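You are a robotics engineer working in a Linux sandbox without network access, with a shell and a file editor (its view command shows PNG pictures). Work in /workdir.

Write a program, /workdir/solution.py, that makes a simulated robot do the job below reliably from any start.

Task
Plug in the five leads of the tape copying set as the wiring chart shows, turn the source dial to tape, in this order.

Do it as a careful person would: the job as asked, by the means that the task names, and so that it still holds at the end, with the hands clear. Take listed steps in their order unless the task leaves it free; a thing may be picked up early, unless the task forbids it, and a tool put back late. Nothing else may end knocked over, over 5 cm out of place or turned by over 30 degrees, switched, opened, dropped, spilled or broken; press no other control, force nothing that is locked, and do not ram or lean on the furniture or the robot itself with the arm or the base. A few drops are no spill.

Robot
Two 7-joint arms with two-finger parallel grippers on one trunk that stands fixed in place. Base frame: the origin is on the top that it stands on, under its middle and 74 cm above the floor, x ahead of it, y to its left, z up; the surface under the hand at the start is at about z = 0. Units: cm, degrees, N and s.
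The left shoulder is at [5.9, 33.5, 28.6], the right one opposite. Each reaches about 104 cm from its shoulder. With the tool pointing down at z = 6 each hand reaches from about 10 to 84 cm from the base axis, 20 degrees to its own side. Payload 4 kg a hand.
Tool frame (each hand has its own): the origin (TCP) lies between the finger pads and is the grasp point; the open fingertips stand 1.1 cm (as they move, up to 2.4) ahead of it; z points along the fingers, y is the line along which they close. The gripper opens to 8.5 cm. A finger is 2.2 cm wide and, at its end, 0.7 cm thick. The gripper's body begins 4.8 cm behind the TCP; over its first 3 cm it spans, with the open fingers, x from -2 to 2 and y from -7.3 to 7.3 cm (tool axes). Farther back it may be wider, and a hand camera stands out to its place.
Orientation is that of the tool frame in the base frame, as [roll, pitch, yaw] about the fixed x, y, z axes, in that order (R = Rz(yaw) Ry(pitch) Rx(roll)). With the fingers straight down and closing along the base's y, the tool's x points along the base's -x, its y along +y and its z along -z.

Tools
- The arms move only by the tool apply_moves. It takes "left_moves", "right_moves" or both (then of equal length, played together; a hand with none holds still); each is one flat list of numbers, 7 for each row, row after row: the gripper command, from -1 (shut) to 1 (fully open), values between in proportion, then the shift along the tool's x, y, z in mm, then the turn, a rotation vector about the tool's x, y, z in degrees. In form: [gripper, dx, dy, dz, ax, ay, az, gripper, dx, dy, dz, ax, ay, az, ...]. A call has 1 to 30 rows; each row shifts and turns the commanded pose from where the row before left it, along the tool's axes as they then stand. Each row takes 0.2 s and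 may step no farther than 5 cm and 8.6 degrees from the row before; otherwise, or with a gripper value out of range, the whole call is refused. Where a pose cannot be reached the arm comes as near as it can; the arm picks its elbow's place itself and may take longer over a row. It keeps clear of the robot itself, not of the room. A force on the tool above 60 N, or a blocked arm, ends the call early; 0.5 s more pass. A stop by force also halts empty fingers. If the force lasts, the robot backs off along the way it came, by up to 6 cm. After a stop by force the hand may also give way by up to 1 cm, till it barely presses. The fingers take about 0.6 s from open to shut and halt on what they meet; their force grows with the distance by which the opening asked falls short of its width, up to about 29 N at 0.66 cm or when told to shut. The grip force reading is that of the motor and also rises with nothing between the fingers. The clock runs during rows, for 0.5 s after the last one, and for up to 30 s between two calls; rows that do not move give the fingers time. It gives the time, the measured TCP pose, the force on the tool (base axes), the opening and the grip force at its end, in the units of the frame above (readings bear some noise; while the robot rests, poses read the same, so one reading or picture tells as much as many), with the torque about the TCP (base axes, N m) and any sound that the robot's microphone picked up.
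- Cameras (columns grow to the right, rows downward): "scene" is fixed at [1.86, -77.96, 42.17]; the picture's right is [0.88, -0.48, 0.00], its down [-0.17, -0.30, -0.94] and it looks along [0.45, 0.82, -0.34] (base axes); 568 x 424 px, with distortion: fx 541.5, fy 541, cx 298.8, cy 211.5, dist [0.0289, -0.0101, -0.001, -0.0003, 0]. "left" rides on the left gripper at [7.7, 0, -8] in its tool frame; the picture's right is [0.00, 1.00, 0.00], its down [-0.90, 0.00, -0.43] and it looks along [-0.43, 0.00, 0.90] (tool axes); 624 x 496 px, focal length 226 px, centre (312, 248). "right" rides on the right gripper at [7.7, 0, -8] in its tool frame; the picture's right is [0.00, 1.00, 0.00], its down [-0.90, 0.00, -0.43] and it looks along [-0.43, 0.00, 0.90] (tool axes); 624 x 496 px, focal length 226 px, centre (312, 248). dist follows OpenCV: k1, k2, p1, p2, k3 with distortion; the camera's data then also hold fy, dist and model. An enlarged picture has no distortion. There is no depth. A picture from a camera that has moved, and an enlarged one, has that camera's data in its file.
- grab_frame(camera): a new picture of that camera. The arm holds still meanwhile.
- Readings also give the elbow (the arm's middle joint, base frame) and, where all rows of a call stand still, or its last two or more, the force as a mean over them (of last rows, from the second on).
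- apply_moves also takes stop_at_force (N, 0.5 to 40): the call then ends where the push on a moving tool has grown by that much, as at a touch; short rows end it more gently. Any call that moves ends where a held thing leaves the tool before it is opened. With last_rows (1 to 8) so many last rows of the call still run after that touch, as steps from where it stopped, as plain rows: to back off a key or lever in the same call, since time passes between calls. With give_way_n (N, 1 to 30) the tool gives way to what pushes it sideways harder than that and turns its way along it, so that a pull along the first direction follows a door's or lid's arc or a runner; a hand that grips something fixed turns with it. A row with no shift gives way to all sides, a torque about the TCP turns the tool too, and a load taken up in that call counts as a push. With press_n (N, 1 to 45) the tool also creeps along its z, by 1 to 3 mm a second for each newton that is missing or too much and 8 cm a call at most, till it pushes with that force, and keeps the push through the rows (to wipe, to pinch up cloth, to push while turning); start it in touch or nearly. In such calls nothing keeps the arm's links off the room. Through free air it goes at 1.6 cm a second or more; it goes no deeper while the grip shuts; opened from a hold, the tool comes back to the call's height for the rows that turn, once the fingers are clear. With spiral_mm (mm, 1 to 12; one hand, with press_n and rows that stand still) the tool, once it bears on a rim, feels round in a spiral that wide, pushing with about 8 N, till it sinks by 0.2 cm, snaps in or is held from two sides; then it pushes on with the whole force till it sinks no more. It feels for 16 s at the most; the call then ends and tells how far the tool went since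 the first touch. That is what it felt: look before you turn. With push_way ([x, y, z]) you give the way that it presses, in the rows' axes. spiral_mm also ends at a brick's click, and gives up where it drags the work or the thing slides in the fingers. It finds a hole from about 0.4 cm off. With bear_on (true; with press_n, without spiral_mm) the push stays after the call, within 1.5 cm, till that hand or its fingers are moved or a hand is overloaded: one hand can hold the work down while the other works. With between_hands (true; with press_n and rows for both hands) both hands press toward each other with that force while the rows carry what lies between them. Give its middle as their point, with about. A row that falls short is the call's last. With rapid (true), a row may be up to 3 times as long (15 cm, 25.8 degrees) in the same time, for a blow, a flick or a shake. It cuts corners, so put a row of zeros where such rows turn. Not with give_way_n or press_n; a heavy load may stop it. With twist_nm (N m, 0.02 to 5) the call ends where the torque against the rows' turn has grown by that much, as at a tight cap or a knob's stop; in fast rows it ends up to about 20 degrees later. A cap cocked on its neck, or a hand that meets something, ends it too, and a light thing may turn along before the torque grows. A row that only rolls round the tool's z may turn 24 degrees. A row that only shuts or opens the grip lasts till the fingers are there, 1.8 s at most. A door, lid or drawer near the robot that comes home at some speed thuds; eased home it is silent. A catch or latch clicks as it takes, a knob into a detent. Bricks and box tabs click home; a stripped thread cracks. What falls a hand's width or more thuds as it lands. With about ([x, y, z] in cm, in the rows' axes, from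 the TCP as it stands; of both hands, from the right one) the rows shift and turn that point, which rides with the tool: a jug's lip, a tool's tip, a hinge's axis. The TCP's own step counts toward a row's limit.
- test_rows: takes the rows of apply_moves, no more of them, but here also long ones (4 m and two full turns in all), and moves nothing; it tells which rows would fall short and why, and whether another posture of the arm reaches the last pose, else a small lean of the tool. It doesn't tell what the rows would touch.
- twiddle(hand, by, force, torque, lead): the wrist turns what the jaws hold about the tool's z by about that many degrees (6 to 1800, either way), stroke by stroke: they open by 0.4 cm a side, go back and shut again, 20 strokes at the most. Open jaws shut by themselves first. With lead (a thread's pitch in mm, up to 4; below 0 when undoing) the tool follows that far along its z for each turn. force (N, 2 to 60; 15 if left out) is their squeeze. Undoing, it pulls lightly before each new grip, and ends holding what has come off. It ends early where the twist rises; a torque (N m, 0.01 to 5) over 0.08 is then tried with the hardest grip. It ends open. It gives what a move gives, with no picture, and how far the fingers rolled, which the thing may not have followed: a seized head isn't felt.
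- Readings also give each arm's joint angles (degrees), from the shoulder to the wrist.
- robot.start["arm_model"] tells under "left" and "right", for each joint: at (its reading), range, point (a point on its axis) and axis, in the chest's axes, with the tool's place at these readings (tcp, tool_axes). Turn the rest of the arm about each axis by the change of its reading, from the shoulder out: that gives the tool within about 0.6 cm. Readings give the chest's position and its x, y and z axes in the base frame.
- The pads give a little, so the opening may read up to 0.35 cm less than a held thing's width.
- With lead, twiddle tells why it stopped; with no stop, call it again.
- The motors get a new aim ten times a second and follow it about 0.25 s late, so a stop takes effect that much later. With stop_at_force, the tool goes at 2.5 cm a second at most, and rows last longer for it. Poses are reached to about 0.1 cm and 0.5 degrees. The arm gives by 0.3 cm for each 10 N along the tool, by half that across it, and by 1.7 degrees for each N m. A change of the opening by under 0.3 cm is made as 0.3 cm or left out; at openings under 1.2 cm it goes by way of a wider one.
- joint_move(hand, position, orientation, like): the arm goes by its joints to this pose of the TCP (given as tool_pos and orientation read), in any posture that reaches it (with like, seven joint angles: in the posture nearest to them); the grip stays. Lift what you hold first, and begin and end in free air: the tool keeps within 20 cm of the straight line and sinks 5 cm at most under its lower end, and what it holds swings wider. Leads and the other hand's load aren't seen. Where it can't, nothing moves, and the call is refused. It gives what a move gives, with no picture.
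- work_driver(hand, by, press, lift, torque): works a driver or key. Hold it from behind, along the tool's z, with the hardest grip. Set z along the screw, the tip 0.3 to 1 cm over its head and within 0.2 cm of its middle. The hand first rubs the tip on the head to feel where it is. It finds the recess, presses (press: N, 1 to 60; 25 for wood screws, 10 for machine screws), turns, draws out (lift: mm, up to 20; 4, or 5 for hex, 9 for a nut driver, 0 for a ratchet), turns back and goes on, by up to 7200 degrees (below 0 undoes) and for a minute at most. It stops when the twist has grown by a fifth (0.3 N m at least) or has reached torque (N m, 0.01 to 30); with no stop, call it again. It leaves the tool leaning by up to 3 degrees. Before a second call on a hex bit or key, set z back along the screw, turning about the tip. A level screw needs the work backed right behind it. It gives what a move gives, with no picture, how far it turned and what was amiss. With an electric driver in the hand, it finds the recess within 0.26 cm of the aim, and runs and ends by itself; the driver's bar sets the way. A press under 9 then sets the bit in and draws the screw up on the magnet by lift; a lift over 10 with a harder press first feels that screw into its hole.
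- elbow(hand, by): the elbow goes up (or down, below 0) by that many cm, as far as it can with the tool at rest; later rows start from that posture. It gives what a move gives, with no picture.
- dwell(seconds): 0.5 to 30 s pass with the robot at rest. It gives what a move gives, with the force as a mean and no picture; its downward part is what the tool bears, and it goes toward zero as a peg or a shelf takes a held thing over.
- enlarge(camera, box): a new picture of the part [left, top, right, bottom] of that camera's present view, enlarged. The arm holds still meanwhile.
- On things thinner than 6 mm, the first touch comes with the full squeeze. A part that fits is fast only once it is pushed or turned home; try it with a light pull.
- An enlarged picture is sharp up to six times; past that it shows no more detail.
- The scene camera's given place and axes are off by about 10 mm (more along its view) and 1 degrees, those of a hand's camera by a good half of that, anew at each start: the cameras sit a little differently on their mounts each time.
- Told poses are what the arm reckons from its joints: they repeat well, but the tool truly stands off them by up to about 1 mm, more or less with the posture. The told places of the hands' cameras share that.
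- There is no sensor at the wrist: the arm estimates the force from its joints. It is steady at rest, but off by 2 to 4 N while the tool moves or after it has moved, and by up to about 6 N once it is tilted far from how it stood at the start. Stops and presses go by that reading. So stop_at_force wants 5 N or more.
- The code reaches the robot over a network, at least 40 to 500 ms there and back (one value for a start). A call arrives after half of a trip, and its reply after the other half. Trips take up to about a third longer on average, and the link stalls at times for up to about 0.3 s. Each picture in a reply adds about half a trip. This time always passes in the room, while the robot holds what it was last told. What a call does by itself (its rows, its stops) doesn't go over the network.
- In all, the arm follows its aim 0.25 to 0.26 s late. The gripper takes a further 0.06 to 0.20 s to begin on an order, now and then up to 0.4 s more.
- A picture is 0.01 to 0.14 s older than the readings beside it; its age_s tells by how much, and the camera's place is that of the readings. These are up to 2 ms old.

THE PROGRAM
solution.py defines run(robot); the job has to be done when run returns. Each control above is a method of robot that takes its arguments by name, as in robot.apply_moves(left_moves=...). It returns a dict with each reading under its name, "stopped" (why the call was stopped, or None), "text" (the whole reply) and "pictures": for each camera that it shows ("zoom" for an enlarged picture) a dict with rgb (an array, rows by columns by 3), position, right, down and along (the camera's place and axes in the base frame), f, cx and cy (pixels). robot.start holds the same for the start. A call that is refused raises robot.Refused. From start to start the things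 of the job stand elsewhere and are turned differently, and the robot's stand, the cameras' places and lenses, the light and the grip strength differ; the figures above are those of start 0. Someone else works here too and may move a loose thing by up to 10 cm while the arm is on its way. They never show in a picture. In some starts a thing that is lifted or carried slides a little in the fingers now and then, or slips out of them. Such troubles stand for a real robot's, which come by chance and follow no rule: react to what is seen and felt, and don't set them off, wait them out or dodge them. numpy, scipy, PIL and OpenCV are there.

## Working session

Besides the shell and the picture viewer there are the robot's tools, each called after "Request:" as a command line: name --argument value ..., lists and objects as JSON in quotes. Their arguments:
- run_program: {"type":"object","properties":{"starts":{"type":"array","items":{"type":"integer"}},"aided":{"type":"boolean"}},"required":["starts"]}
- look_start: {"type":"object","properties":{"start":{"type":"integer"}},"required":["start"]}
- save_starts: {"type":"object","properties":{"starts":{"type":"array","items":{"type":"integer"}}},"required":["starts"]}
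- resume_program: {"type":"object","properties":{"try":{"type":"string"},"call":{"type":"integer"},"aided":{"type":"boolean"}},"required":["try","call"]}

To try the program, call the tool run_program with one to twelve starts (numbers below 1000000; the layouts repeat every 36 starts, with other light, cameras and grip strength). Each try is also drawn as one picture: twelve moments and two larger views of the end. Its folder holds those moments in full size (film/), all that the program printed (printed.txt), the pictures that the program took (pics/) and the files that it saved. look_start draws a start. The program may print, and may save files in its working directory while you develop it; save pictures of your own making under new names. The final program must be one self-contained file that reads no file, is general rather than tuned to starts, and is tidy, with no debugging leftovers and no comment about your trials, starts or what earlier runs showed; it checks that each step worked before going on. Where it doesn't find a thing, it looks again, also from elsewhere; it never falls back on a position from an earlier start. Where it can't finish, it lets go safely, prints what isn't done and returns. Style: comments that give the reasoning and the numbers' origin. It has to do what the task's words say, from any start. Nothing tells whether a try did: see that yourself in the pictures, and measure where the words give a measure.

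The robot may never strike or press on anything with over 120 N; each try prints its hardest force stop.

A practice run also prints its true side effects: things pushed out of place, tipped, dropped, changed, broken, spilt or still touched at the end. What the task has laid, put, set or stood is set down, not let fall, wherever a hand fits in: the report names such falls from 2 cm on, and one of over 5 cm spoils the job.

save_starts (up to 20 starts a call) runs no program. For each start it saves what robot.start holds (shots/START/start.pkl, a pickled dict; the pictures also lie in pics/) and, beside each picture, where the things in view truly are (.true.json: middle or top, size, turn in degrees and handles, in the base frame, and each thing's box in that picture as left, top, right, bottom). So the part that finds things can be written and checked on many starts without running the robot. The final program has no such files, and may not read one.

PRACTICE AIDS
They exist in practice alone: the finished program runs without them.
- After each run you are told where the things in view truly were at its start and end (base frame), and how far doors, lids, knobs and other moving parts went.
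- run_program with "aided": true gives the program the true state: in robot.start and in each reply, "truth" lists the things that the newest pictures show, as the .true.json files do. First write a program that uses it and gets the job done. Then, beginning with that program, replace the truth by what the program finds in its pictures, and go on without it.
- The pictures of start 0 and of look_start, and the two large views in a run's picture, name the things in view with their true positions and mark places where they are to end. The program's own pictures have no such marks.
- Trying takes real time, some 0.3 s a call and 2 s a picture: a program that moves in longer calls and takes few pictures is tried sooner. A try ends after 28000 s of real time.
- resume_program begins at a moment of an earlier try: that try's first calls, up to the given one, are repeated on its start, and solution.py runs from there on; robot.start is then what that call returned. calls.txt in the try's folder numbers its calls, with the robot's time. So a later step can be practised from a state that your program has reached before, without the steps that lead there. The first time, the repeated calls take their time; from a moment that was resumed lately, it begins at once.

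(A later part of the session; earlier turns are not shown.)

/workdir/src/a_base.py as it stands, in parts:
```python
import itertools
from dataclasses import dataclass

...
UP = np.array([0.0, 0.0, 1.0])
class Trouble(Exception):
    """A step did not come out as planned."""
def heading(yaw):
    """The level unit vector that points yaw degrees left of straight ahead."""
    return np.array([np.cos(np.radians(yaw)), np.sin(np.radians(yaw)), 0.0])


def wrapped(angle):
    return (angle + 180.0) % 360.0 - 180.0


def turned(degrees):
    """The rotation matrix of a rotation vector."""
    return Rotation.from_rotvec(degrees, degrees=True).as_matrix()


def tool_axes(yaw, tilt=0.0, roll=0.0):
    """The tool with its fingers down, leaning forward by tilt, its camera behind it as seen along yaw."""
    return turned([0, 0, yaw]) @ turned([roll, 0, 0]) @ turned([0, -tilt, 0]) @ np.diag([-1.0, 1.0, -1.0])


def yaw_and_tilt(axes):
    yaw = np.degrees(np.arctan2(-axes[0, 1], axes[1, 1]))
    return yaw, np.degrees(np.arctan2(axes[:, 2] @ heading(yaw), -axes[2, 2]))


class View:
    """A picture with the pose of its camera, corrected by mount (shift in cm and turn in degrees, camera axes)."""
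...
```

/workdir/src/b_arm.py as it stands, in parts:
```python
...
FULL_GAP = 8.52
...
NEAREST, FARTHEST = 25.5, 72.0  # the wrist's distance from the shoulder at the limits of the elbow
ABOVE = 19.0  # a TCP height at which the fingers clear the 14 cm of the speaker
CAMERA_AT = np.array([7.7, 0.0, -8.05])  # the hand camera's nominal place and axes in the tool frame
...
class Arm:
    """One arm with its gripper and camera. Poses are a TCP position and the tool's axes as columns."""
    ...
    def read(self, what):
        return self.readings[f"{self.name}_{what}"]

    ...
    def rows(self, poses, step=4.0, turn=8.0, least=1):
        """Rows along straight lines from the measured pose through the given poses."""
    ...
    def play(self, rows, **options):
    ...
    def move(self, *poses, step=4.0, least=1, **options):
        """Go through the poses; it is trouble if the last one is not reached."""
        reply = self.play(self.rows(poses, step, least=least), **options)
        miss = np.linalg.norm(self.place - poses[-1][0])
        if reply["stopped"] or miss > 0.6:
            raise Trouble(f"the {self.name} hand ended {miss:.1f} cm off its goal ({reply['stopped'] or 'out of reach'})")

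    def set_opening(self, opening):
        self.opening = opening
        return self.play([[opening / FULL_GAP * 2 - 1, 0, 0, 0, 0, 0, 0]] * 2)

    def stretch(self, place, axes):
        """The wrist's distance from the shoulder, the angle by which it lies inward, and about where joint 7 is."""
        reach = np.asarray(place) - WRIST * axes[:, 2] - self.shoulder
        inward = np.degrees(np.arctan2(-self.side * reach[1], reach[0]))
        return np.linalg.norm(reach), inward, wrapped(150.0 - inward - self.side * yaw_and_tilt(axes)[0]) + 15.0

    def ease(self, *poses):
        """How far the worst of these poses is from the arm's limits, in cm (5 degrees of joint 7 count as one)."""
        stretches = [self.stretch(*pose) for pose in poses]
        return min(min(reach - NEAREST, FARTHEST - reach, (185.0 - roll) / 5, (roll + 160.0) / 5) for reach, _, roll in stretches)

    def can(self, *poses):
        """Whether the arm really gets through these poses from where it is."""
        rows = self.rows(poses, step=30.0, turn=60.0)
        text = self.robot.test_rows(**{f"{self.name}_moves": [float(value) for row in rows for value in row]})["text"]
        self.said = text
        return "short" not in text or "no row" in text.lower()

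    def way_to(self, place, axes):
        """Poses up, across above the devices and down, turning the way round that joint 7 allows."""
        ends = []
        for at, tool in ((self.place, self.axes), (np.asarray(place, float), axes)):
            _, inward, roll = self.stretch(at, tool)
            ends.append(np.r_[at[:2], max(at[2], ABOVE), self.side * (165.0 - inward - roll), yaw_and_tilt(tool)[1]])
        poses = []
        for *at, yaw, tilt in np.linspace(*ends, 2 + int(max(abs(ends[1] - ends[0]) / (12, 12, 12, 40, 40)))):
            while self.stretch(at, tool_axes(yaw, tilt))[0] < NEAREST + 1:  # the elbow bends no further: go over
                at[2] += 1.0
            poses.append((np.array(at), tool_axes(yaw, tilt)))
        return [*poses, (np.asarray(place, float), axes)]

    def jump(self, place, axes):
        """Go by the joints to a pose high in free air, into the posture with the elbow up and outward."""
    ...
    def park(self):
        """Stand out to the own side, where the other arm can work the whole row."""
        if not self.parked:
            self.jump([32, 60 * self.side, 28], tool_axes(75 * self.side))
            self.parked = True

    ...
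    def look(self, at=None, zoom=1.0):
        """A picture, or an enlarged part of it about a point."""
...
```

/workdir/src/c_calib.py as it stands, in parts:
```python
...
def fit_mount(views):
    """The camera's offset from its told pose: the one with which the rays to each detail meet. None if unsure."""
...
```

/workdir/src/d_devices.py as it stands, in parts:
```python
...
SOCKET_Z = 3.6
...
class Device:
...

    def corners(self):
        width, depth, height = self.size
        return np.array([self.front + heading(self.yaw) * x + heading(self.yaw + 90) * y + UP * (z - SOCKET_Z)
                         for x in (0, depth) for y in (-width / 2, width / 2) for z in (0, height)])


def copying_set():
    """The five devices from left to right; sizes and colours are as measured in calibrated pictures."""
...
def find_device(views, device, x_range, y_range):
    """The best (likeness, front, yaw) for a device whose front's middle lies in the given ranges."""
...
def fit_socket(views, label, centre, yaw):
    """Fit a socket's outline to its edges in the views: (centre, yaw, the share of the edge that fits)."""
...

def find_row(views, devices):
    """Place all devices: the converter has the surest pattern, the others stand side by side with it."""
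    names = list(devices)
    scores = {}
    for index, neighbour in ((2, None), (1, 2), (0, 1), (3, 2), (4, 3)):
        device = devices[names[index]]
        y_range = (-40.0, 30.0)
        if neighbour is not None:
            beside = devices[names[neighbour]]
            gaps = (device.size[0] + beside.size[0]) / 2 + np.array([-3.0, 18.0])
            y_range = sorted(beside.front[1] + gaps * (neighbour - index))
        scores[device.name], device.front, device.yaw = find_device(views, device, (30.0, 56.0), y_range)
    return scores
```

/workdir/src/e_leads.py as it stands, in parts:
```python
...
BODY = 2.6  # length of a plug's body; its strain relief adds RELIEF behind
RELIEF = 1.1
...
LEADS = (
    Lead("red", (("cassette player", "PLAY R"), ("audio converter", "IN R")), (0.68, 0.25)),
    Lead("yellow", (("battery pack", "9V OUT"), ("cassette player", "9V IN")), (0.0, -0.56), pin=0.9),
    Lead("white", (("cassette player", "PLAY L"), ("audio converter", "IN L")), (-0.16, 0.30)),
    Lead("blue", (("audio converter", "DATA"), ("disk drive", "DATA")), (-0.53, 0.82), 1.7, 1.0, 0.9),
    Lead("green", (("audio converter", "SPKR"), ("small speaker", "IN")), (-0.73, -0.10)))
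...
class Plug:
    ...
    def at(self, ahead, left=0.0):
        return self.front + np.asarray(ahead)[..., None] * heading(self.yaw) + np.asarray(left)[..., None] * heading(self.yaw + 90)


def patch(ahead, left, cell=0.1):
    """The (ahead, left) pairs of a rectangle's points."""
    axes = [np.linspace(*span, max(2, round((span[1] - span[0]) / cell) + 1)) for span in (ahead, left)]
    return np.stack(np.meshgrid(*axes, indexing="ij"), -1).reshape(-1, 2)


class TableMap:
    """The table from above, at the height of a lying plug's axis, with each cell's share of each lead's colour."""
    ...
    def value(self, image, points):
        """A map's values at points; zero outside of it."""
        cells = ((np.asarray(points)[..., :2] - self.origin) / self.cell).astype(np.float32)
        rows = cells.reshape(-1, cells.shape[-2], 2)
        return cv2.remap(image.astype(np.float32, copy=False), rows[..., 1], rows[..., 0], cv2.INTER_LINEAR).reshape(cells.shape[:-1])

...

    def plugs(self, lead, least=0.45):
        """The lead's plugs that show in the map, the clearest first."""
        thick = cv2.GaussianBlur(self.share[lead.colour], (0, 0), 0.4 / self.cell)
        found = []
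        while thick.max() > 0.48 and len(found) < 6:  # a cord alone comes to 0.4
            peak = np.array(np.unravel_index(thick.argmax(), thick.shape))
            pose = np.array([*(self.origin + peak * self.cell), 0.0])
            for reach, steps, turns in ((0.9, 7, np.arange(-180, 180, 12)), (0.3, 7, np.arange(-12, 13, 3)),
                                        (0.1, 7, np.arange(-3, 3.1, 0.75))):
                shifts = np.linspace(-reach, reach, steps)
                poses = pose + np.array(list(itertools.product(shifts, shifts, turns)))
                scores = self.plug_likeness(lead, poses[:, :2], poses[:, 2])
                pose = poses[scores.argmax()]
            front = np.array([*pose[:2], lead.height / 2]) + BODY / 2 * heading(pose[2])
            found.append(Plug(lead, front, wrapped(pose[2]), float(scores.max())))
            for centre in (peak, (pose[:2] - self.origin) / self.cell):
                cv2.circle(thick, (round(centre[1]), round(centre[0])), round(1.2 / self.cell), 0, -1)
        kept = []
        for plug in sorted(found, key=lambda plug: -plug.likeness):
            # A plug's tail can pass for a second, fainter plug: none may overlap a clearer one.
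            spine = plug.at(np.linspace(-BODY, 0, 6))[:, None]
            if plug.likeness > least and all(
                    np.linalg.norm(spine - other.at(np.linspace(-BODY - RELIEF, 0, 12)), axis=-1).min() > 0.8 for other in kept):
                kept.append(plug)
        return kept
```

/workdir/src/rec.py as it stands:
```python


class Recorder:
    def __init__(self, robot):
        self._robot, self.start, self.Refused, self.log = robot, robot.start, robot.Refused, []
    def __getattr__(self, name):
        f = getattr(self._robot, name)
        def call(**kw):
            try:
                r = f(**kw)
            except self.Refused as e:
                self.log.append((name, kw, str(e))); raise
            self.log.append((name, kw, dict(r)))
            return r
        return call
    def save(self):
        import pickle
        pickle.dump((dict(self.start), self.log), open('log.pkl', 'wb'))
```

```bash
cd /workdir && python3 - <<'EOF'
s=open('src/b_arm.py').read()
s=s.replace("wrapped(150.0 - inward - self.side * yaw_and_tilt(axes)[0]) + 15.0","wrapped(120.0 - inward - self.side * yaw_and_tilt(axes)[0]) + 45.0")
s=s.replace("(185.0 - roll) / 5, (roll + 160.0) / 5)","(210.0 - roll) / 5, (roll + 130.0) / 5)")
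s=s.replace('''        text = self.robot.test_rows(**{f"{self.name}_moves": [float(value) for row in rows for value in row]})["text"]
        self.said = text
        return "short" not in text or "no row" in text.lower()
''','''        try:
            reply = self.robot.test_rows(**{f"{self.name}_moves": [float(value) for row in rows for value in row]})
        except self.robot.Refused:
            return False
        return "every row is in reach" in reply["text"]
''')
s=s.replace('''            while self.stretch(at, tool_axes(yaw, tilt))[0] < NEAREST + 1:  # the elbow bends no further: go over
                at[2] += 1.0
            poses.append((np.array(at), tool_axes(yaw, tilt)))
''','''            poses.append(self.raised(at, tool_axes(yaw, tilt)))
''')
s=s.replace('''    def way_to(''','''    def raised(self, place, axes):
        """The pose, lifted as far as it must be where the wrist would come too near the shoulder."""
        place = np.array(place, float)
        while self.stretch(place, axes)[0] < NEAREST + 2:
            place[2] += 1.0
        return place, axes

    def way_to(''')
open('src/b_arm.py','w').write(s)

s=open('src/d_devices.py').read()
s=s[:s.index('\n\ndef find_row')]
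s=s.replace('''    def corners(self):''','''    def distance(self, points):
        """How far outside of the box the nearest of the points is; below zero inside."""
        width, depth, height = self.size
        local = (points - self.front) @ turned([0, 0, self.yaw]) - (depth / 2, 0, height / 2 - SOCKET_Z)
        beyond = abs(local) - (depth / 2, width / 2, height / 2)
        return float((np.linalg.norm(beyond.clip(0), axis=1) + beyond.max(1).clip(None, 0)).min())

    def corners(self):''')
open('src/d_devices.py','w').write(s)
EOF
cat > src/f_grip.py <<'EOF'


# ---------------------------------------------------------------- a plug in the hand

TIP = 2.38  # from the TCP to the fingertips when they are nearly shut
FINGER = 1.1  # half the width of a finger
GRIP = 1.55  # from a plug body's front back to the fingers' middle, which leaves them 0.45 clear of the device
PLAY = 0.9  # by how much the fingers open wider than a plug, to take it or let it go


def gripper_points(opening):
    """Points on the gripper, the wrist and the camera, in the tool frame."""
    half = opening / 2
    slices = ((2.4, 1.1, half + 0.7), (0.8, 1.1, half + 1.3), (-1.4, 1.4, half + 1.9), (-3.0, 1.4, min(half + 3.2, 7.0)),
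              (-4.8, 2.0, min(half + 5.0, 7.3)), (-6.3, 2.0, 7.3), (-7.8, 2.0, 7.3))
    points = [(x, y, z) for z, deep, wide in slices for x in (-deep, deep) for y in np.linspace(-wide, wide, 9)]
    for z, radius in ((-7.8, 3.8), (-10.0, 4.3), (-13.0, 4.7), (-17.0, 4.7)):
        points += [radius * heading(angle) + z * UP for angle in range(0, 360, 20)]
    points += itertools.product((5.0, 7.7, 10.4), (-2.4, 0.0, 2.4), (-6.0, -11.0))
    return np.array(points)


def clearance(pose, opening, devices):
    place, axes = pose
    points = place + gripper_points(opening) @ axes.T
    return min(device.distance(points) for device in devices)


@dataclass
class Grip:
    """A way to hold a level plug: the tool leans by tilt, and its fingertips reach drop below the plug's axis."""
    tilt: float
    drop: float
    behind: float = GRIP

    @classmethod
    def from_table(cls, lead, tilt, behind=GRIP):
        """As low as it goes: the fingers' lower corners stay a millimetre above the table."""
        return cls(tilt, lead.height / 2 - 0.1 - FINGER * abs(np.sin(np.radians(tilt))), behind)

    def pose(self, front, yaw, tilt=None):
        """The tool's pose that puts the plug's front there; another tilt pitches the plug about the fingertips."""
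        axes = tool_axes(yaw, self.tilt if tilt is None else tilt)
        return front - self.behind * heading(yaw) - self.drop * UP - TIP * axes[:, 2], axes
EOF
cat > src/g_job.py <<'EOF'


# ---------------------------------------------------------------- the job

CARRY = 5.0  # height of a carried plug's axis: over the plugged cords, and low in case it slips
HOME = (np.array([34.0, 0.0, 38.0]), tool_axes(0, -10))  # from here a hand camera sees all the leads


@dataclass
class Plan:
    arm: Arm
    plug: Plug
    end: tuple
    grip: Grip
    cost: float


class Job:
    def __init__(self, robot):
        readings = dict(robot.start)
        self.arms = [Arm(robot, name, readings) for name in ("left", "right")]
        self.arm = None
        self.devices = copying_set()
        self.seated = set()
        self.failures = collections.Counter()

    @property
    def placed(self):
        return [device for device in self.devices.values() if device.front is not None]

    def take_over(self, arm):
        """One arm works at a time; the other stands out of its way."""
        if arm is not self.arm:
            if self.arm:
                self.arm.move(*self.arm.way_to(*HOME))
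                self.arm.park()
            arm.jump(*HOME)
            self.arm = arm

    # ------------------------------------------------------------ looking

    def calibrate(self):
        """Look at the devices' print from many sides and work out how the camera sits. Returns the views."""
        arm, side = self.arm, self.arm.side
        views = []
        for x, y, z, yaw, tilt, roll in ((45, 0, 24, 0, -10, 0), (42, -4, 24, 75, 0, 0), (35, -16, 18, 35, 30, 0),
                                         (34, -14, 24, 0, 20, 0), (36, -4, 18, 0, 20, -25), (36, -4, 17, 0, 45, 0),
                                         (36, 10, 19, -30, 25, 0), (34, 8, 24, 0, 20, 0)):
            arm.move(([x, side * y - 5, z], tool_axes(side * yaw, tilt, side * roll)))
            views.append(arm.look())
        mount = fit_mount(views)
        if mount is None:
            raise Trouble(f"the {arm.name} camera could not be calibrated")
        arm.mount = mount
        return [View(view.picture, mount) for view in views[3::2]]

    def view_from(self, target, yaws, distance):
        """Bring the camera to look at a point from 40 degrees above, along the first of the yaws that it can."""
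        arm = self.arm
        if arm.opening < FULL_GAP:
            arm.set_opening(FULL_GAP)
        for farther, yaw, tilt in itertools.product((0, 4, 8), yaws, (20, 10, 0, 30)):
            axes = tool_axes(yaw, tilt)
            eye = target + (distance + farther) * (0.643 * UP - 0.766 * heading(yaw))
            pose = eye - axes @ CAMERA_AT, axes
            if arm.ease(pose) > 1 and (not self.placed or clearance(pose, FULL_GAP, self.placed) > 2.0):
                way = arm.way_to(*pose)
                if np.linalg.norm(arm.place - pose[0]) < 14 and all(
                        clearance(((arm.place + pose[0]) / 2, tool), FULL_GAP, self.placed) > 1.5 for tool in (arm.axes, axes)):
                    way = [pose]
                if arm.can(*way):
                    return arm.move(*way)
        raise Trouble(f"the {arm.name} camera cannot get a view of {np.round(target)}")

    def find_beside(self, name, neighbour, way):
        """Find a device that stands next to a known one, on its left (way 1) or its right (-1)."""
        device, beside = self.devices[name], self.devices[neighbour]
        guess = beside.front + way * ((device.size[0] + beside.size[0]) / 2 + 4) * heading(90)
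        views = []
        for yaws in ((0, 15 * way), (30 * way, -20 * way)):
            self.view_from(guess, yaws, 30)
            views.append(self.arm.look(guess, 2))
        likeness, front, yaw = find_device(views, device, guess[0] + np.array([-8, 8]), guess[1] + np.array([-9, 9]))
        if likeness < 0.4:
            raise Trouble(f"the {name} was not found")
        device.front, device.yaw = front, yaw
        if len(device.sockets) == 1:
            self.measure((name, *device.sockets), 24)

    def measure(self, end, distance=18):
        """Bring a device's pose up to date, exactly at one of its sockets."""
        device, label, arm = self.devices[end[0]], end[1], self.arm
        self.view_from(device.socket(label), device.yaw + np.array([0, 10, -10]) * arm.side, distance)
        spread = np.array([-3.5, 3.5])
        likeness, front, yaw = find_device([arm.look(device.front, 1.6 if len(device.sockets) > 1 else 3)], device,
                                           device.front[0] + spread, device.front[1] + spread)
        if likeness < 0.4:
            raise Trouble(f"the {device.name} is not where it was")
        device.front, device.yaw = front, yaw
        views = [arm.look(device.socket(label), 5)]
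        self.view_from(device.socket(label), device.yaw + np.array([35, -35, 20, -20]) * arm.side, distance)
        views.append(arm.look(device.socket(label), 5))
        centre, yaw, share = fit_socket(views, label, device.socket(label), device.yaw)
        note('socket', end, centre, 'yaw %.1f pattern %.1f like %.2f share %.2f' % (yaw, device.yaw, likeness, share))
        if share < 0.6:
            raise Trouble(f"the socket {label} of the {device.name} could not be made out")
        if len(device.sockets) == 1:
            device.yaw = yaw
        device.front = device.front + (centre - device.socket(label)) * (1, 1, 0)

    def table_map(self, views, x_range, y_range, cell):
        hidden = [device.corners() for device in self.placed]
        for name, label in self.seated:
            device = self.devices[name]
            box = np.array(list(itertools.product((-BODY - RELIEF, 0), (-1.1, 1.1), (-0.8, 0.8))))
            hidden.append(device.socket(label) + box @ turned([0, 0, device.yaw]).T)
        return TableMap(views, x_range, y_range, cell, hidden)

    def survey(self):
        arm = self.arm
        arm.move(*arm.way_to(*HOME))
        return self.table_map([arm.look([28, y, 0], 2) for y in (-26, 26)], (8, 52), (-58, 58), 0.1)

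    # ------------------------------------------------------------ planning

    def grips(self, arm, plug, end):
        """The plans by which this arm could take the plug where it lies and push it into that socket."""
        device = self.devices[end[0]]
        socket, ahead = device.socket(end[1]), heading(device.yaw)
        # A pushed device slides back to the batten, which is just behind the rearmost of them.
        slide = min(2.5, max(other.front[0] for other in self.placed) - device.front[0] + 0.5)
        others = [other for other in self.placed if other is not device]
        opening = plug.lead.width + PLAY
        for tilt in (0, 4, 8, 12, 15, 18, 22):
            grip = Grip.from_table(plug.lead, tilt)
            take, seat, slid = grip.pose(plug.front, plug.yaw), grip.pose(socket, device.yaw), grip.pose(socket + slide * ahead, device.yaw)
            ease = arm.ease(take, grip.pose(socket - 2.5 * ahead, device.yaw), slid)
            turn = abs(arm.stretch(*take)[2] - arm.stretch(*seat)[2])
            if ease > 0.5 and turn < 200 and clearance(take, opening, self.placed) > 0.5 and clearance(seat, opening, [device]) > 0.3:
                cost = abs(tilt - 10) / 20 + 2 / ease + abs(wrapped(plug.yaw - device.yaw)) / 180 + 0.1 * (arm is not self.arm) \
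                    + max(0.0, 0.5 - clearance(slid, opening, others)) + self.failures[arm.name, end, tilt] \
                    + 0.5 * self.failures[arm.name, end]
                yield Plan(arm, plug, end, grip, cost)

    def choose(self, table):
        """The best next plug: leads are finished one by one, and those that lie free come first."""
        plans = []
        for rank, lead in enumerate(LEADS):
            ends = [end for end in lead.ends if end not in self.seated]
            plugs = sorted(table.plugs(lead)[:len(ends)], key=lambda plug: -plug.at(-BODY - RELIEF)[1]) if ends else []
            if len(plugs) < len(ends):
                continue
            sockets = [self.devices[name].socket(label) for name, label in ends]
            for index, (plug, end) in enumerate(zip(plugs, ends)):
                cost = rank * 0.7 + 4 * (len(ends) - 1) + 6 * table.crowding(plug)
                if len(ends) == 2:
                    # The plug on the side to which the lead must go leads the way, so that the cord is not crossed.
                    leftward = sum(socket[1] for socket in sockets) > sum(other.front[1] for other in plugs)
                    cost += 1.5 * (leftward == bool(index))
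                for arm in self.arms:
                    plans += [dataclasses.replace(plan, cost=plan.cost + cost) for plan in self.grips(arm, plug, end)]
        if not plans:
            raise Trouble("no plug can be taken")
        return min(plans, key=lambda plan: plan.cost)

    # ------------------------------------------------------------ handling a plug

    def look_closely(self, plug):
        """The plug as it lies now, seen from nearly straight above, and the map round it."""
        arm, middle = self.arm, plug.at(-BODY / 2)
        arm.move(*arm.way_to(*arm.raised(middle * (1, 1, 0) + 3 * heading(plug.yaw) + ABOVE * UP, tool_axes(plug.yaw))))
        table = self.table_map([arm.look(middle, 4)], middle[0] + np.array([-9, 9]), middle[1] + np.array([-9, 9]), 0.05)
        for seen in table.plugs(plug.lead):
            if np.linalg.norm(seen.front - plug.front) < 1.5 and abs(wrapped(seen.yaw - plug.yaw)) < 20:
                return seen, table
        raise Trouble(f"the {plug.lead.colour} plug is no longer where it was")

    def pick_up(self, plug, grip):
        """Shut the fingers on a lying plug. Returns the grip as it came out."""
        arm = self.arm
        place, axes = grip.pose(plug.front, plug.yaw)
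        arm.set_opening(plug.lead.width + PLAY)
        arm.move(*arm.way_to(place + 2.5 * UP, axes))
        arm.play(arm.rows([(place, axes)], step=0.5), stop_at_force=10)
        high = arm.place[2] - place[2]
        if high > 0.2:
            raise Trouble(f"the fingers met something {high:.1f} cm above the table")
        arm.set_opening(0.0)
        gap = arm.read("finger_gap")
        note('picked gap %.2f high %.2f' % (gap, high))
        if abs(gap - plug.lead.width) > 0.22:
            raise Trouble(f"the fingers shut on {gap:.1f} cm, which is not a {plug.lead.colour} plug")
        return dataclasses.replace(grip, drop=grip.drop - (high + arm.place[2] - place[2]) / 2)

    def carry_way(self, plug, grip, front, yaw):
        """Poses that lift a lying plug and take it there. Upright, the tool comes nearer to its own shoulder."""
        start = plug.front * (1, 1, 0) + CARRY * UP
        turn = wrapped(yaw - plug.yaw)
        poses = [grip.pose(start, plug.yaw)]
        for share in np.linspace(0, 1, 5)[1:]:
            choices = [grip.pose(start + share * (front - start), plug.yaw + share * turn, tilt) for tilt in np.arange(grip.tilt, -12, -4)]
            poses.append(max(choices, key=lambda pose: min(self.arm.ease(pose), 1.5)))
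        return poses

    def connect(self, plan):
        self.take_over(plan.arm)
        arm, lead, device = self.arm, plan.plug.lead, self.devices[plan.end[0]]
        self.measure(plan.end)
        socket, ahead = device.socket(plan.end[1]), heading(device.yaw)
        plug, table = self.look_closely(plan.plug)
        note('plug', plug.front, 'yaw %.0f like %.2f crowd %.2f' % (plug.yaw, plug.likeness, table.crowding(plug)))
        grip = plan.grip
        before, over = socket - (lead.pin + 0.7) * ahead, (CARRY - SOCKET_Z) * UP
        take = grip.pose(plug.front, plug.yaw)
        carry = self.carry_way(plug, grip, socket - 7 * ahead + over, device.yaw)
        if not arm.can(*arm.way_to(*take), *carry, grip.pose(before, device.yaw), grip.pose(socket + 2.5 * ahead, device.yaw)):
            raise Trouble(f"the {arm.name} arm does not reach all the way")
        grip = self.pick_up(plug, grip)
        arm.look(arm.place + arm.axes[:, 2] * 2, 5)
        arm.move(*carry, step=2.0, stop_at_force=15)
        arm.look(arm.place + arm.axes[:, 2] * 2, 5)
        if abs(arm.read("finger_gap") - lead.width) > 0.22:
            raise Trouble("the plug slipped out")
        arm.move(grip.pose(before + over, device.yaw), grip.pose(before, device.yaw), step=1.0, stop_at_force=15)
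        arm.move(grip.pose(before + 0.2 * ahead, device.yaw))
        arm.look(arm.place + arm.axes[:, 2] * 2, 5)
        still = [[-1, 0, 0, 0, 0, 0, 0]] * 15
        start = arm.place
        reply = arm.play(still, press_n=30, push_way=[float(v) for v in arm.axes.T @ ahead])
        gone = (arm.place - grip.pose(socket, device.yaw)[0]) @ turned([0, 0, device.yaw])
        note('pushed', gone, reply.get('heard'), reply['stopped'], arm.read('contact_force'))
        arm.look(arm.place + arm.axes[:, 2] * 2, 5)
        if "snap" not in reply["text"]:
            arm.move((arm.place - 3 * ahead, arm.axes))
            raise Trouble("no snap")
        device.front = device.front + max(0.0, gone[0] - 0.4) * ahead
        self.seated.add(plan.end)
        arm.set_opening(lead.width + PLAY)
        arm.move((arm.place + 3 * UP - 0.5 * ahead, arm.axes))

    def recover(self):
        """Lay down what the hand holds and go up."""
        arm = self.arm
        if arm.opening == 0 and arm.read("finger_gap") > 0.2:
            place = arm.place
            place[2] = TIP + 0.3
            arm.play(arm.rows([(place, arm.axes)], step=0.5), stop_at_force=8)
        if arm.opening < 1:
            arm.set_opening(arm.read("finger_gap") + PLAY)
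        arm.play(arm.rows([(arm.place + 5 * UP, arm.axes)]))

    def set_up(self):
        for arm in self.arms:
            arm.park()
        names = list(self.devices)
        self.take_over(self.arms[0])
        converter = self.devices[names[2]]
        likeness, converter.front, converter.yaw = find_device(self.calibrate(), converter, (30.0, 56.0), (-40.0, 30.0))
        self.find_beside(names[1], names[2], 1)
        self.find_beside(names[0], names[1], 1)
        self.take_over(self.arms[1])
        self.calibrate()
        self.find_beside(names[3], names[2], -1)
        self.find_beside(names[4], names[3], -1)

    def work(self):
        self.set_up()
        for _ in range(14):
            table = self.survey()
            if len(self.seated) == 10:
                break
            plan = self.choose(table)
            note('PLAN', plan.arm.name, plan.plug.lead.colour, plan.end, plan.grip.tilt, 'cost %.1f' % plan.cost)
            try:
                self.connect(plan)
            except Trouble as trouble:
                note('TROUBLE', trouble)
                self.failures.update([(plan.arm.name, plan.end), (plan.arm.name, plan.end, plan.grip.tilt)])
                self.recover()
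EOF
python3 - <<'EOF'
s=open('/workdir/src/a_base.py').read()
s=s.replace("import itertools\n","import collections\nimport dataclasses\nimport itertools\n")
open('/workdir/src/a_base.py','w').write(s)
s=open('/workdir/src/e_leads.py').read()
s=s.replace('''    def plugs(self''','''    def crowding(self, plug):
        """From 0 to 1, how much cord lies where the fingers go or across the plug's pin."""
        half = plug.lead.width / 2
        beside = patch((-2.9, -0.2), (half + 0.25, half + 1.3))
        flat = np.concatenate([beside, beside * (1, -1), patch((0.3, plug.lead.pin + 0.2), (-half - 0.6, half + 0.6))])
        cords = self.value(np.max(list(self.share.values()), axis=0), plug.at(flat[:, 0], flat[:, 1]))
        return float(np.clip((cords > 0.5).sum() * 0.01 / 0.4 - 0.1, 0, 1))

    def plugs(self''')
open('/workdir/src/e_leads.py','w').write(s)
EOF
cat > src/x_dev.py <<'EOF'


NOTES = []
REC = []


def note(*what):
    NOTES.append('%d ' % len(REC[0].log) + ' '.join(str(np.round(w, 2)) if isinstance(w, np.ndarray) else str(w) for w in what))


def run(robot):
    import traceback, pickle
    robot = Recorder(robot)
    REC.append(robot)
    job = Job(robot)
    maps = []
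    plain = job.table_map
    def table_map(views, x, y, cell):
        t = plain(views, x, y, cell)
        maps.append(dict(i=len(robot.log), x=x, y=y, cell=cell, rgb=t.rgb, seated=set(job.seated), hand=job.arm.name,
                         devices={n: (d.front, d.yaw) for n, d in job.devices.items()}))
        return t
    job.table_map = table_map
    try:
        job.work()
    except Exception:
        note(traceback.format_exc()[-700:])
        print(NOTES[-1][-200:])
    finally:
        robot.save()
        pickle.dump(dict(maps=maps, mounts={a.name: a.mount for a in job.arms}), open('dev.pkl', 'wb'))
        open('notes.txt', 'w').write('\n'.join(NOTES) + '\n')
        print('seated', len(job.seated), 'troubles', sum('TROUBLE' in n for n in NOTES))
EOF
cat > mk.sh <<'EOF'
#!/bin/sh
cd /workdir && cat src/[a-m]_*.py src/rec.py src/${1:-x_dev}.py > solution.py && python3 -m py_compile solution.py
EOF
chmod +x mk.sh; ./mk.sh
```

```text
(no output)
```

Request:
run_program --starts '[0,10]'

```text
start 0: the program ran to its end; ended at 705 s after 415 calls; force stops 0; side effects: none; picture: runs/009_start0/film.png
truly, at the start (base frame, cm): red lead middle [22.2, 26.8, 0.3]; red plug middle [34.3, 28.5, 0.6], turned -97.0 degrees; red plug middle [33.6, 22.2, 0.6], turned -97.0 degrees; yellow lead middle [22.0, 9.1, 0.3]; yellow plug middle [32.3, 15.4, 0.6], turned -74.0 degrees; yellow plug middle [34.1, 9.2, 0.6], turned -74.0 degrees; green lead middle [23.7, 0.2, 0.3]; green plug middle [35.6, 3.3, 0.6], turned -90.0 degrees; green plug middle [35.6, -3.1, 0.6], turned -90.0 degrees; white lead middle [27.1, -20.0, 0.2]; white plug middle [37.9, -17.0, 0.6], turned -75.0 degrees; white plug middle [39.5, -23.2, 0.6], turned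 -75.0 degrees; blue lead middle [21.0, -26.3, 0.3]; blue plug middle [32.8, -23.9, 0.5], turned -94.0 degrees; blue plug middle [32.3, -30.3, 0.5], turned -94.0 degrees; source dial middle [50.8, -6.9, 8.1], turned to 0.0 degrees (shut 0.0, open 120.0)
truly, at the end (base frame, cm): red lead middle [28.6, 19.9, 0.3]; red plug middle [41.8, 29.5, 0.6], turned -76.0 degrees; red plug middle [33.0, 3.3, 0.7], turned -156.0 degrees; yellow lead middle [33.1, 29.5, 1.7]; yellow plug middle [44.9, 34.4, 3.6], turned -86.0 degrees; yellow plug middle [44.3, 25.1, 3.5], turned -89.0 degrees; green lead middle [23.5, 0.7, 0.3]; green plug middle [35.1, 5.7, 0.6], turned -86.0 degrees; green plug middle [35.6, -3.1, 0.6], turned -90.0 degrees; white lead middle [31.4, 6.5, 1.2]; white plug middle [44.2, 13.1, 3.5], turned -91.0 degrees; white plug middle [34.4, -10.3, 0.6], turned -147.0 degrees; blue lead middle [21.0, -26.3, 0.3]; blue plug middle [32.8, -23.9, 0.5], turned -94.0 degrees; blue plug middle [32.3, -30.3, 0.5], turned -94.0 degrees; source dial middle [47.6, -6.8, 8.1], turned to 0.0 degrees (shut 0.0, open 120.0)
truly, parts that move: source dial turns from 0 (shut) to 120 (open) degrees: 0 at the start, 0 to 0 on the way, 0 at the end
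seated 1 troubles 14

start 10: the program ran to its end; ended at 652 s after 435 calls; force stops 0; side effects: none; picture: runs/009_start10/film.png
truly, at the start (base frame, cm): red lead middle [26.1, 29.7, 0.3]; red plug middle [38.4, 30.4, 0.6], turned -102.0 degrees; red plug middle [37.0, 24.1, 0.6], turned -102.0 degrees; yellow lead middle [21.8, 11.3, 0.3]; yellow plug middle [32.2, 17.5, 0.6], turned -74.0 degrees; yellow plug middle [33.9, 11.4, 0.6], turned -74.0 degrees; green lead middle [28.4, 1.3, 0.3]; green plug middle [40.7, 1.9, 0.6], turned -102.0 degrees; green plug middle [39.3, -4.4, 0.6], turned -102.0 degrees; white lead middle [27.3, -16.4, 0.3]; white plug middle [37.2, -9.2, 0.6], turned -69.0 degrees; white plug middle [39.5, -15.1, 0.6], turned -69.0 degrees; blue lead middle [24.1, -33.0, 0.3]; blue plug middle [34.3, -26.6, 0.5], turned -74.0 degrees; blue plug middle [36.2, -32.8, 0.5], turned -74.0 degrees; source dial middle [52.2, -6.5, 8.1], turned to 0.0 degrees (shut 0.0, open 120.0)
truly, at the end (base frame, cm): red lead middle [34.3, 2.9, 1.6]; red plug middle [45.9, 8.7, 3.6], turned -90.0 degrees; red plug middle [45.7, -2.8, 3.6], turned -90.0 degrees; yellow lead middle [34.0, 28.3, 1.8]; yellow plug middle [45.1, 33.0, 3.6], turned -84.0 degrees; yellow plug middle [45.7, 24.5, 3.6], turned -90.0 degrees; green lead middle [34.3, -23.4, 1.8]; green plug middle [45.8, -14.4, 3.6], turned -90.0 degrees; green plug middle [45.0, -32.8, 3.6], turned -90.0 degrees; white lead middle [34.2, 6.9, 1.8]; white plug middle [45.9, 12.5, 3.6], turned -90.0 degrees; white plug middle [45.8, 0.8, 3.5], turned -90.0 degrees; blue lead middle [33.9, -16.1, 1.6]; blue plug middle [45.5, -10.5, 3.5], turned -90.0 degrees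; blue plug middle [44.9, -21.8, 3.6], turned -89.0 degrees; source dial middle [52.8, -6.8, 8.1], turned to 0.0 degrees (shut 0.0, open 120.0)
truly, parts that move: source dial turns from 0 (shut) to 120 (open) degrees: 0 at the start, 0 to 0 on the way, 0 at the end
seated 9 troubles 14
```

```bash
cd /workdir && cat runs/009_start10/notes.txt | cut -c1-150 | head -90; echo; cut -c1-150 runs/009_start0/notes.txt | grep -v "socket\|plug \["
```

```text
38 socket ('battery pack', '9V OUT') [46.19 32.34  3.74] yaw 9.6 pattern 0.0 like 0.82 share 1.00
70 socket ('disk drive', 'DATA') [ 45.32 -21.89   3.76] yaw 2.4 pattern 0.0 like 0.85 share 1.00
83 socket ('small speaker', 'IN') [ 45.04 -32.79   3.66] yaw 1.2 pattern 0.0 like 0.86 share 1.00
86 PLAN right red ('audio converter', 'IN R') 12 cost 4.4
93 socket ('audio converter', 'IN R') [46.55 -2.03  3.78] yaw -2.7 pattern -1.0 like 0.80 share 1.00
95 plug [38.42 24.06  0.6 ] yaw -12 like 0.97 crowd 0.00
100 picked gap 1.20 high -0.02
107 pushed [0.59 0.01 0.04] snap None [-30.1, -4.2, 11.1]
110 TROUBLE the right hand ended 1.1 cm off its goal (out of reach)
114 PLAN right red ('cassette player', 'PLAY R') 12 cost 0.8
122 socket ('cassette player', 'PLAY R') [47.09  8.92  3.73] yaw 0.0 pattern 0.0 like 0.86 share 1.00
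124 plug [37.33 27.66  0.6 ] yaw 60 like 0.97 crowd 0.05
129 picked gap 1.15 high 0.01
136 pushed [ 0.37 -0.08 -0.02] snap None [-30.0, -11.7, 9.6]
139 TROUBLE the right hand ended 1.0 cm off its goal (out of reach)
143 PLAN left yellow ('battery pack', '9V OUT') 8 cost 5.5
153 socket ('battery pack', '9V OUT') [46.25 32.36  3.71] yaw 9.5 pattern 9.6 like 0.79 share 1.00
155 plug [34.44 16.55  0.6 ] yaw 14 like 0.97 crowd 0.00
160 picked gap 1.20 high -0.01
167 pushed [0.66 0.04 0.04] snap None [-30.0, -5.8, 11.1]
170 TROUBLE the left hand ended 1.0 cm off its goal (out of reach)
174 PLAN left yellow ('cassette player', '9V IN') 8 cost 2.3
182 socket ('cassette player', '9V IN') [46.72 24.6   3.74] yaw -0.2 pattern 0.0 like 0.73 share 1.00
184 plug [35.89 10.2   0.6 ] yaw -56 like 0.96 crowd 0.00
189 picked gap 1.20 high 0.07
196 pushed [ 0.65  0.08 -0.04] snap None [-28.7, 0.4, 9.5]
199 TROUBLE the left hand ended 0.9 cm off its goal (out of reach)
203 PLAN left white ('cassette player', 'PLAY L') 8 cost 5.8
211 socket ('cassette player', 'PLAY L') [46.96 12.52  3.73] yaw -0.1 pattern 1.0 like 0.73 share 1.00
213 plug [38.34 -8.65  0.6 ] yaw 22 like 0.65 crowd 0.00
218 picked gap 1.20 high -0.01
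225 pushed [ 0.34 -0.01  0.02] snap None [-29.7, 1.5, 9.6]
228 TROUBLE the left hand ended 0.9 cm off its goal (out of reach)
232 PLAN left white ('audio converter', 'IN L') 12 cost 2.0
240 socket ('audio converter', 'IN L') [46.95  1.07  3.65] yaw -1.4 pattern -2.0 like 0.75 share 1.00
242 plug [ 39.46 -14.02   0.6 ] yaw -54 like 0.64 crowd 0.00
247 picked gap 1.20 high 0.01
254 pushed [ 0.45 -0.06  0.01] snap None [-29.2, 6.5, 8.0]
257 TROUBLE the left hand ended 0.9 cm off its goal (out of reach)
261 PLAN left blue ('audio converter', 'DATA') 12 cost 6.6
269 socket ('audio converter', 'DATA') [ 46.84 -10.58   3.69] yaw -0.2 pattern 0.0 like 0.71 share 0.75
271 plug [ 35.7 -26.2   0.5] yaw 16 like 0.96 crowd 0.00
276 picked gap 1.68 high -0.05
283 pushed [ 0.33 -0.13  0.06] snap None [-31.0, 10.8, 8.0]
286 TROUBLE the left hand ended 1.1 cm off its goal (out of reach)
290 PLAN left blue ('disk drive', 'DATA') 22 cost 3.6
298 socket ('disk drive', 'DATA') [ 45.12 -22.03   3.72] yaw 2.3 pattern 2.4 like 0.79 share 1.00
299 TROUBLE the left hand ended 6.0 cm off its goal (out of reach)
303 PLAN left blue ('disk drive', 'DATA') 18 cost 4.4
310 socket ('disk drive', 'DATA') [ 45.08 -22.06   3.75] yaw 2.3 pattern 2.3 like 0.75 share 1.00
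311 TROUBLE the left hand ended 6.0 cm off its goal (out of reach)
315 PLAN right blue ('disk drive', 'DATA') 8 cost 4.8
326 socket ('disk drive', 'DATA') [ 45.36 -21.89   3.72] yaw 2.4 pattern 2.3 like 0.71 share 1.00
328 plug [ 37.68 -33.34   0.5 ] yaw -53 like 0.96 crowd 0.00
333 picked gap 1.68 high -0.03
340 pushed [2.02 0.03 0.  ] snap None [-29.3, 1.9, 9.4]
343 TROUBLE the right hand ended 0.9 cm off its goal (out of reach)
347 PLAN right green ('small speaker', 'IN') 15 cost 14.2
355 socket ('small speaker', 'IN') [ 45.06 -32.74   3.64] yaw 1.0 pattern 1.2 like 0.87 share 1.00
357 plug [40.7  -4.44  0.6 ] yaw -12 like 0.97 crowd 1.00
362 picked gap 1.20 high 0.10
369 pushed [2.6  0.07 0.21] None None [-29.6, 0.3, 20.0]
371 TROUBLE the right hand ended 2.2 cm off its goal (out of reach)
377 PLAN left green ('audio converter', 'SPKR') 12 cost 14.9
387 socket ('audio converter', 'SPKR') [ 46.93 -14.45   3.73] yaw 0.0 pattern 0.0 like 0.48 share 1.00
389 plug [37.29 -3.33  0.6 ] yaw 52 like 0.97 crowd 1.00
394 picked gap 1.20 high 0.01
401 pushed [ 0.47 -0.03  0.03] snap None [-29.0, 10.5, 8.4]
404 TROUBLE the left hand ended 1.1 cm off its goal (out of reach)
408 PLAN right green ('small speaker', 'IN') 15 cost 5.8
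419 socket ('small speaker', 'IN') [ 46.71 -32.61   3.7 ] yaw -0.9 pattern 1.0 like 0.59 share 0.81
421 TROUBLE the green plug is no longer where it was
425 PLAN right green ('small speaker', 'IN') 18 cost 5.4
432 socket ('small speaker', 'IN') [ 46.63 -32.6    3.76] yaw 0.0 pattern -0.9 like 0.59 share 0.86
434 TROUBLE the green plug is no longer where it was

86 PLAN right red ('audio converter', 'IN R') 12 cost 4.3
100 picked gap 1.20 high -0.03
107 pushed [ 1.92  0.04 -0.02] None None [-29.0, -4.9, 4.7]
109 TROUBLE the right hand ended 2.0 cm off its goal (out of reach)
115 PLAN left red ('audio converter', 'IN R') 12 cost 4.3
132 picked gap 1.12 high 0.00
139 pushed [ 0.27 -0.92 -0.21] None None [-30.6, -7.1, 0.1]
141 TROUBLE the left hand ended 2.2 cm off its goal (out of reach)
147 PLAN left red ('audio converter', 'IN R') 8 cost 4.9
162 picked gap 1.20 high 0.00
169 pushed [ 0.27 -0.01 -0.25] None None [-27.9, 4.5, 6.3]
171 TROUBLE the left hand ended 2.2 cm off its goal (out of reach)
177 PLAN right red ('audio converter', 'IN R') 8 cost 4.8
195 picked gap 1.12 high -0.01
199 TROUBLE the right hand ended 2.3 cm off its goal (stopped in row 5 (right hand): the force on the tool changed by as much as was asked; the comman
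205 PLAN left yellow ('battery pack', '9V OUT') 8 cost 5.5
223 picked gap 1.20 high 0.06
230 pushed [ 2.52  0.14 -0.16] snap None [-28.5, -3.0, 9.0]
233 TROUBLE the left hand ended 0.8 cm off its goal (out of reach)
237 PLAN right yellow ('cassette player', '9V IN') 12 cost 2.7
255 picked gap 1.20 high 0.04
262 pushed [ 1.99  0.55 -0.05] None None [-30.8, -6.9, 5.5]
264 TROUBLE the right hand ended 2.6 cm off its goal (out of reach)
270 PLAN left yellow ('cassette player', '9V IN') 8 cost 1.2
283 TROUBLE the yellow plug is no longer where it was
287 PLAN left white ('cassette player', 'PLAY L') 8 cost 5.8
301 picked gap 1.20 high -0.04
308 pushed [ 1.72 -0.24 -0.22] None None [-29.4, -3.1, 4.8]
310 TROUBLE the left hand ended 2.2 cm off its goal (out of reach)
316 PLAN right yellow ('cassette player', '9V IN') 22 cost 2.2
328 TROUBLE the right hand ended 0.9 cm off its goal (out of reach)
332 PLAN left yellow ('cassette player', '9V IN') 15 cost 2.0
345 TROUBLE the yellow plug is no longer where it was
349 PLAN right white ('cassette player', 'PLAY L') 12 cost 5.7
366 picked gap 1.12 high 0.06
368 TROUBLE the right hand ended 6.7 cm off its goal (stopped in row 4 (right hand): the force on the tool changed by as much as was asked; the comman
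374 PLAN left yellow ('cassette player', '9V IN') 12 cost 2.2
386 TROUBLE the yellow plug is no longer where it was
390 PLAN right yellow ('cassette player', '9V IN') 15 cost 2.5
402 TROUBLE the right hand ended 0.8 cm off its goal (out of reach)
406 PLAN right yellow ('cassette player', '9V IN') 8 cost 2.9
414 TROUBLE the right hand ended 0.7 cm off its goal (out of reach)
```

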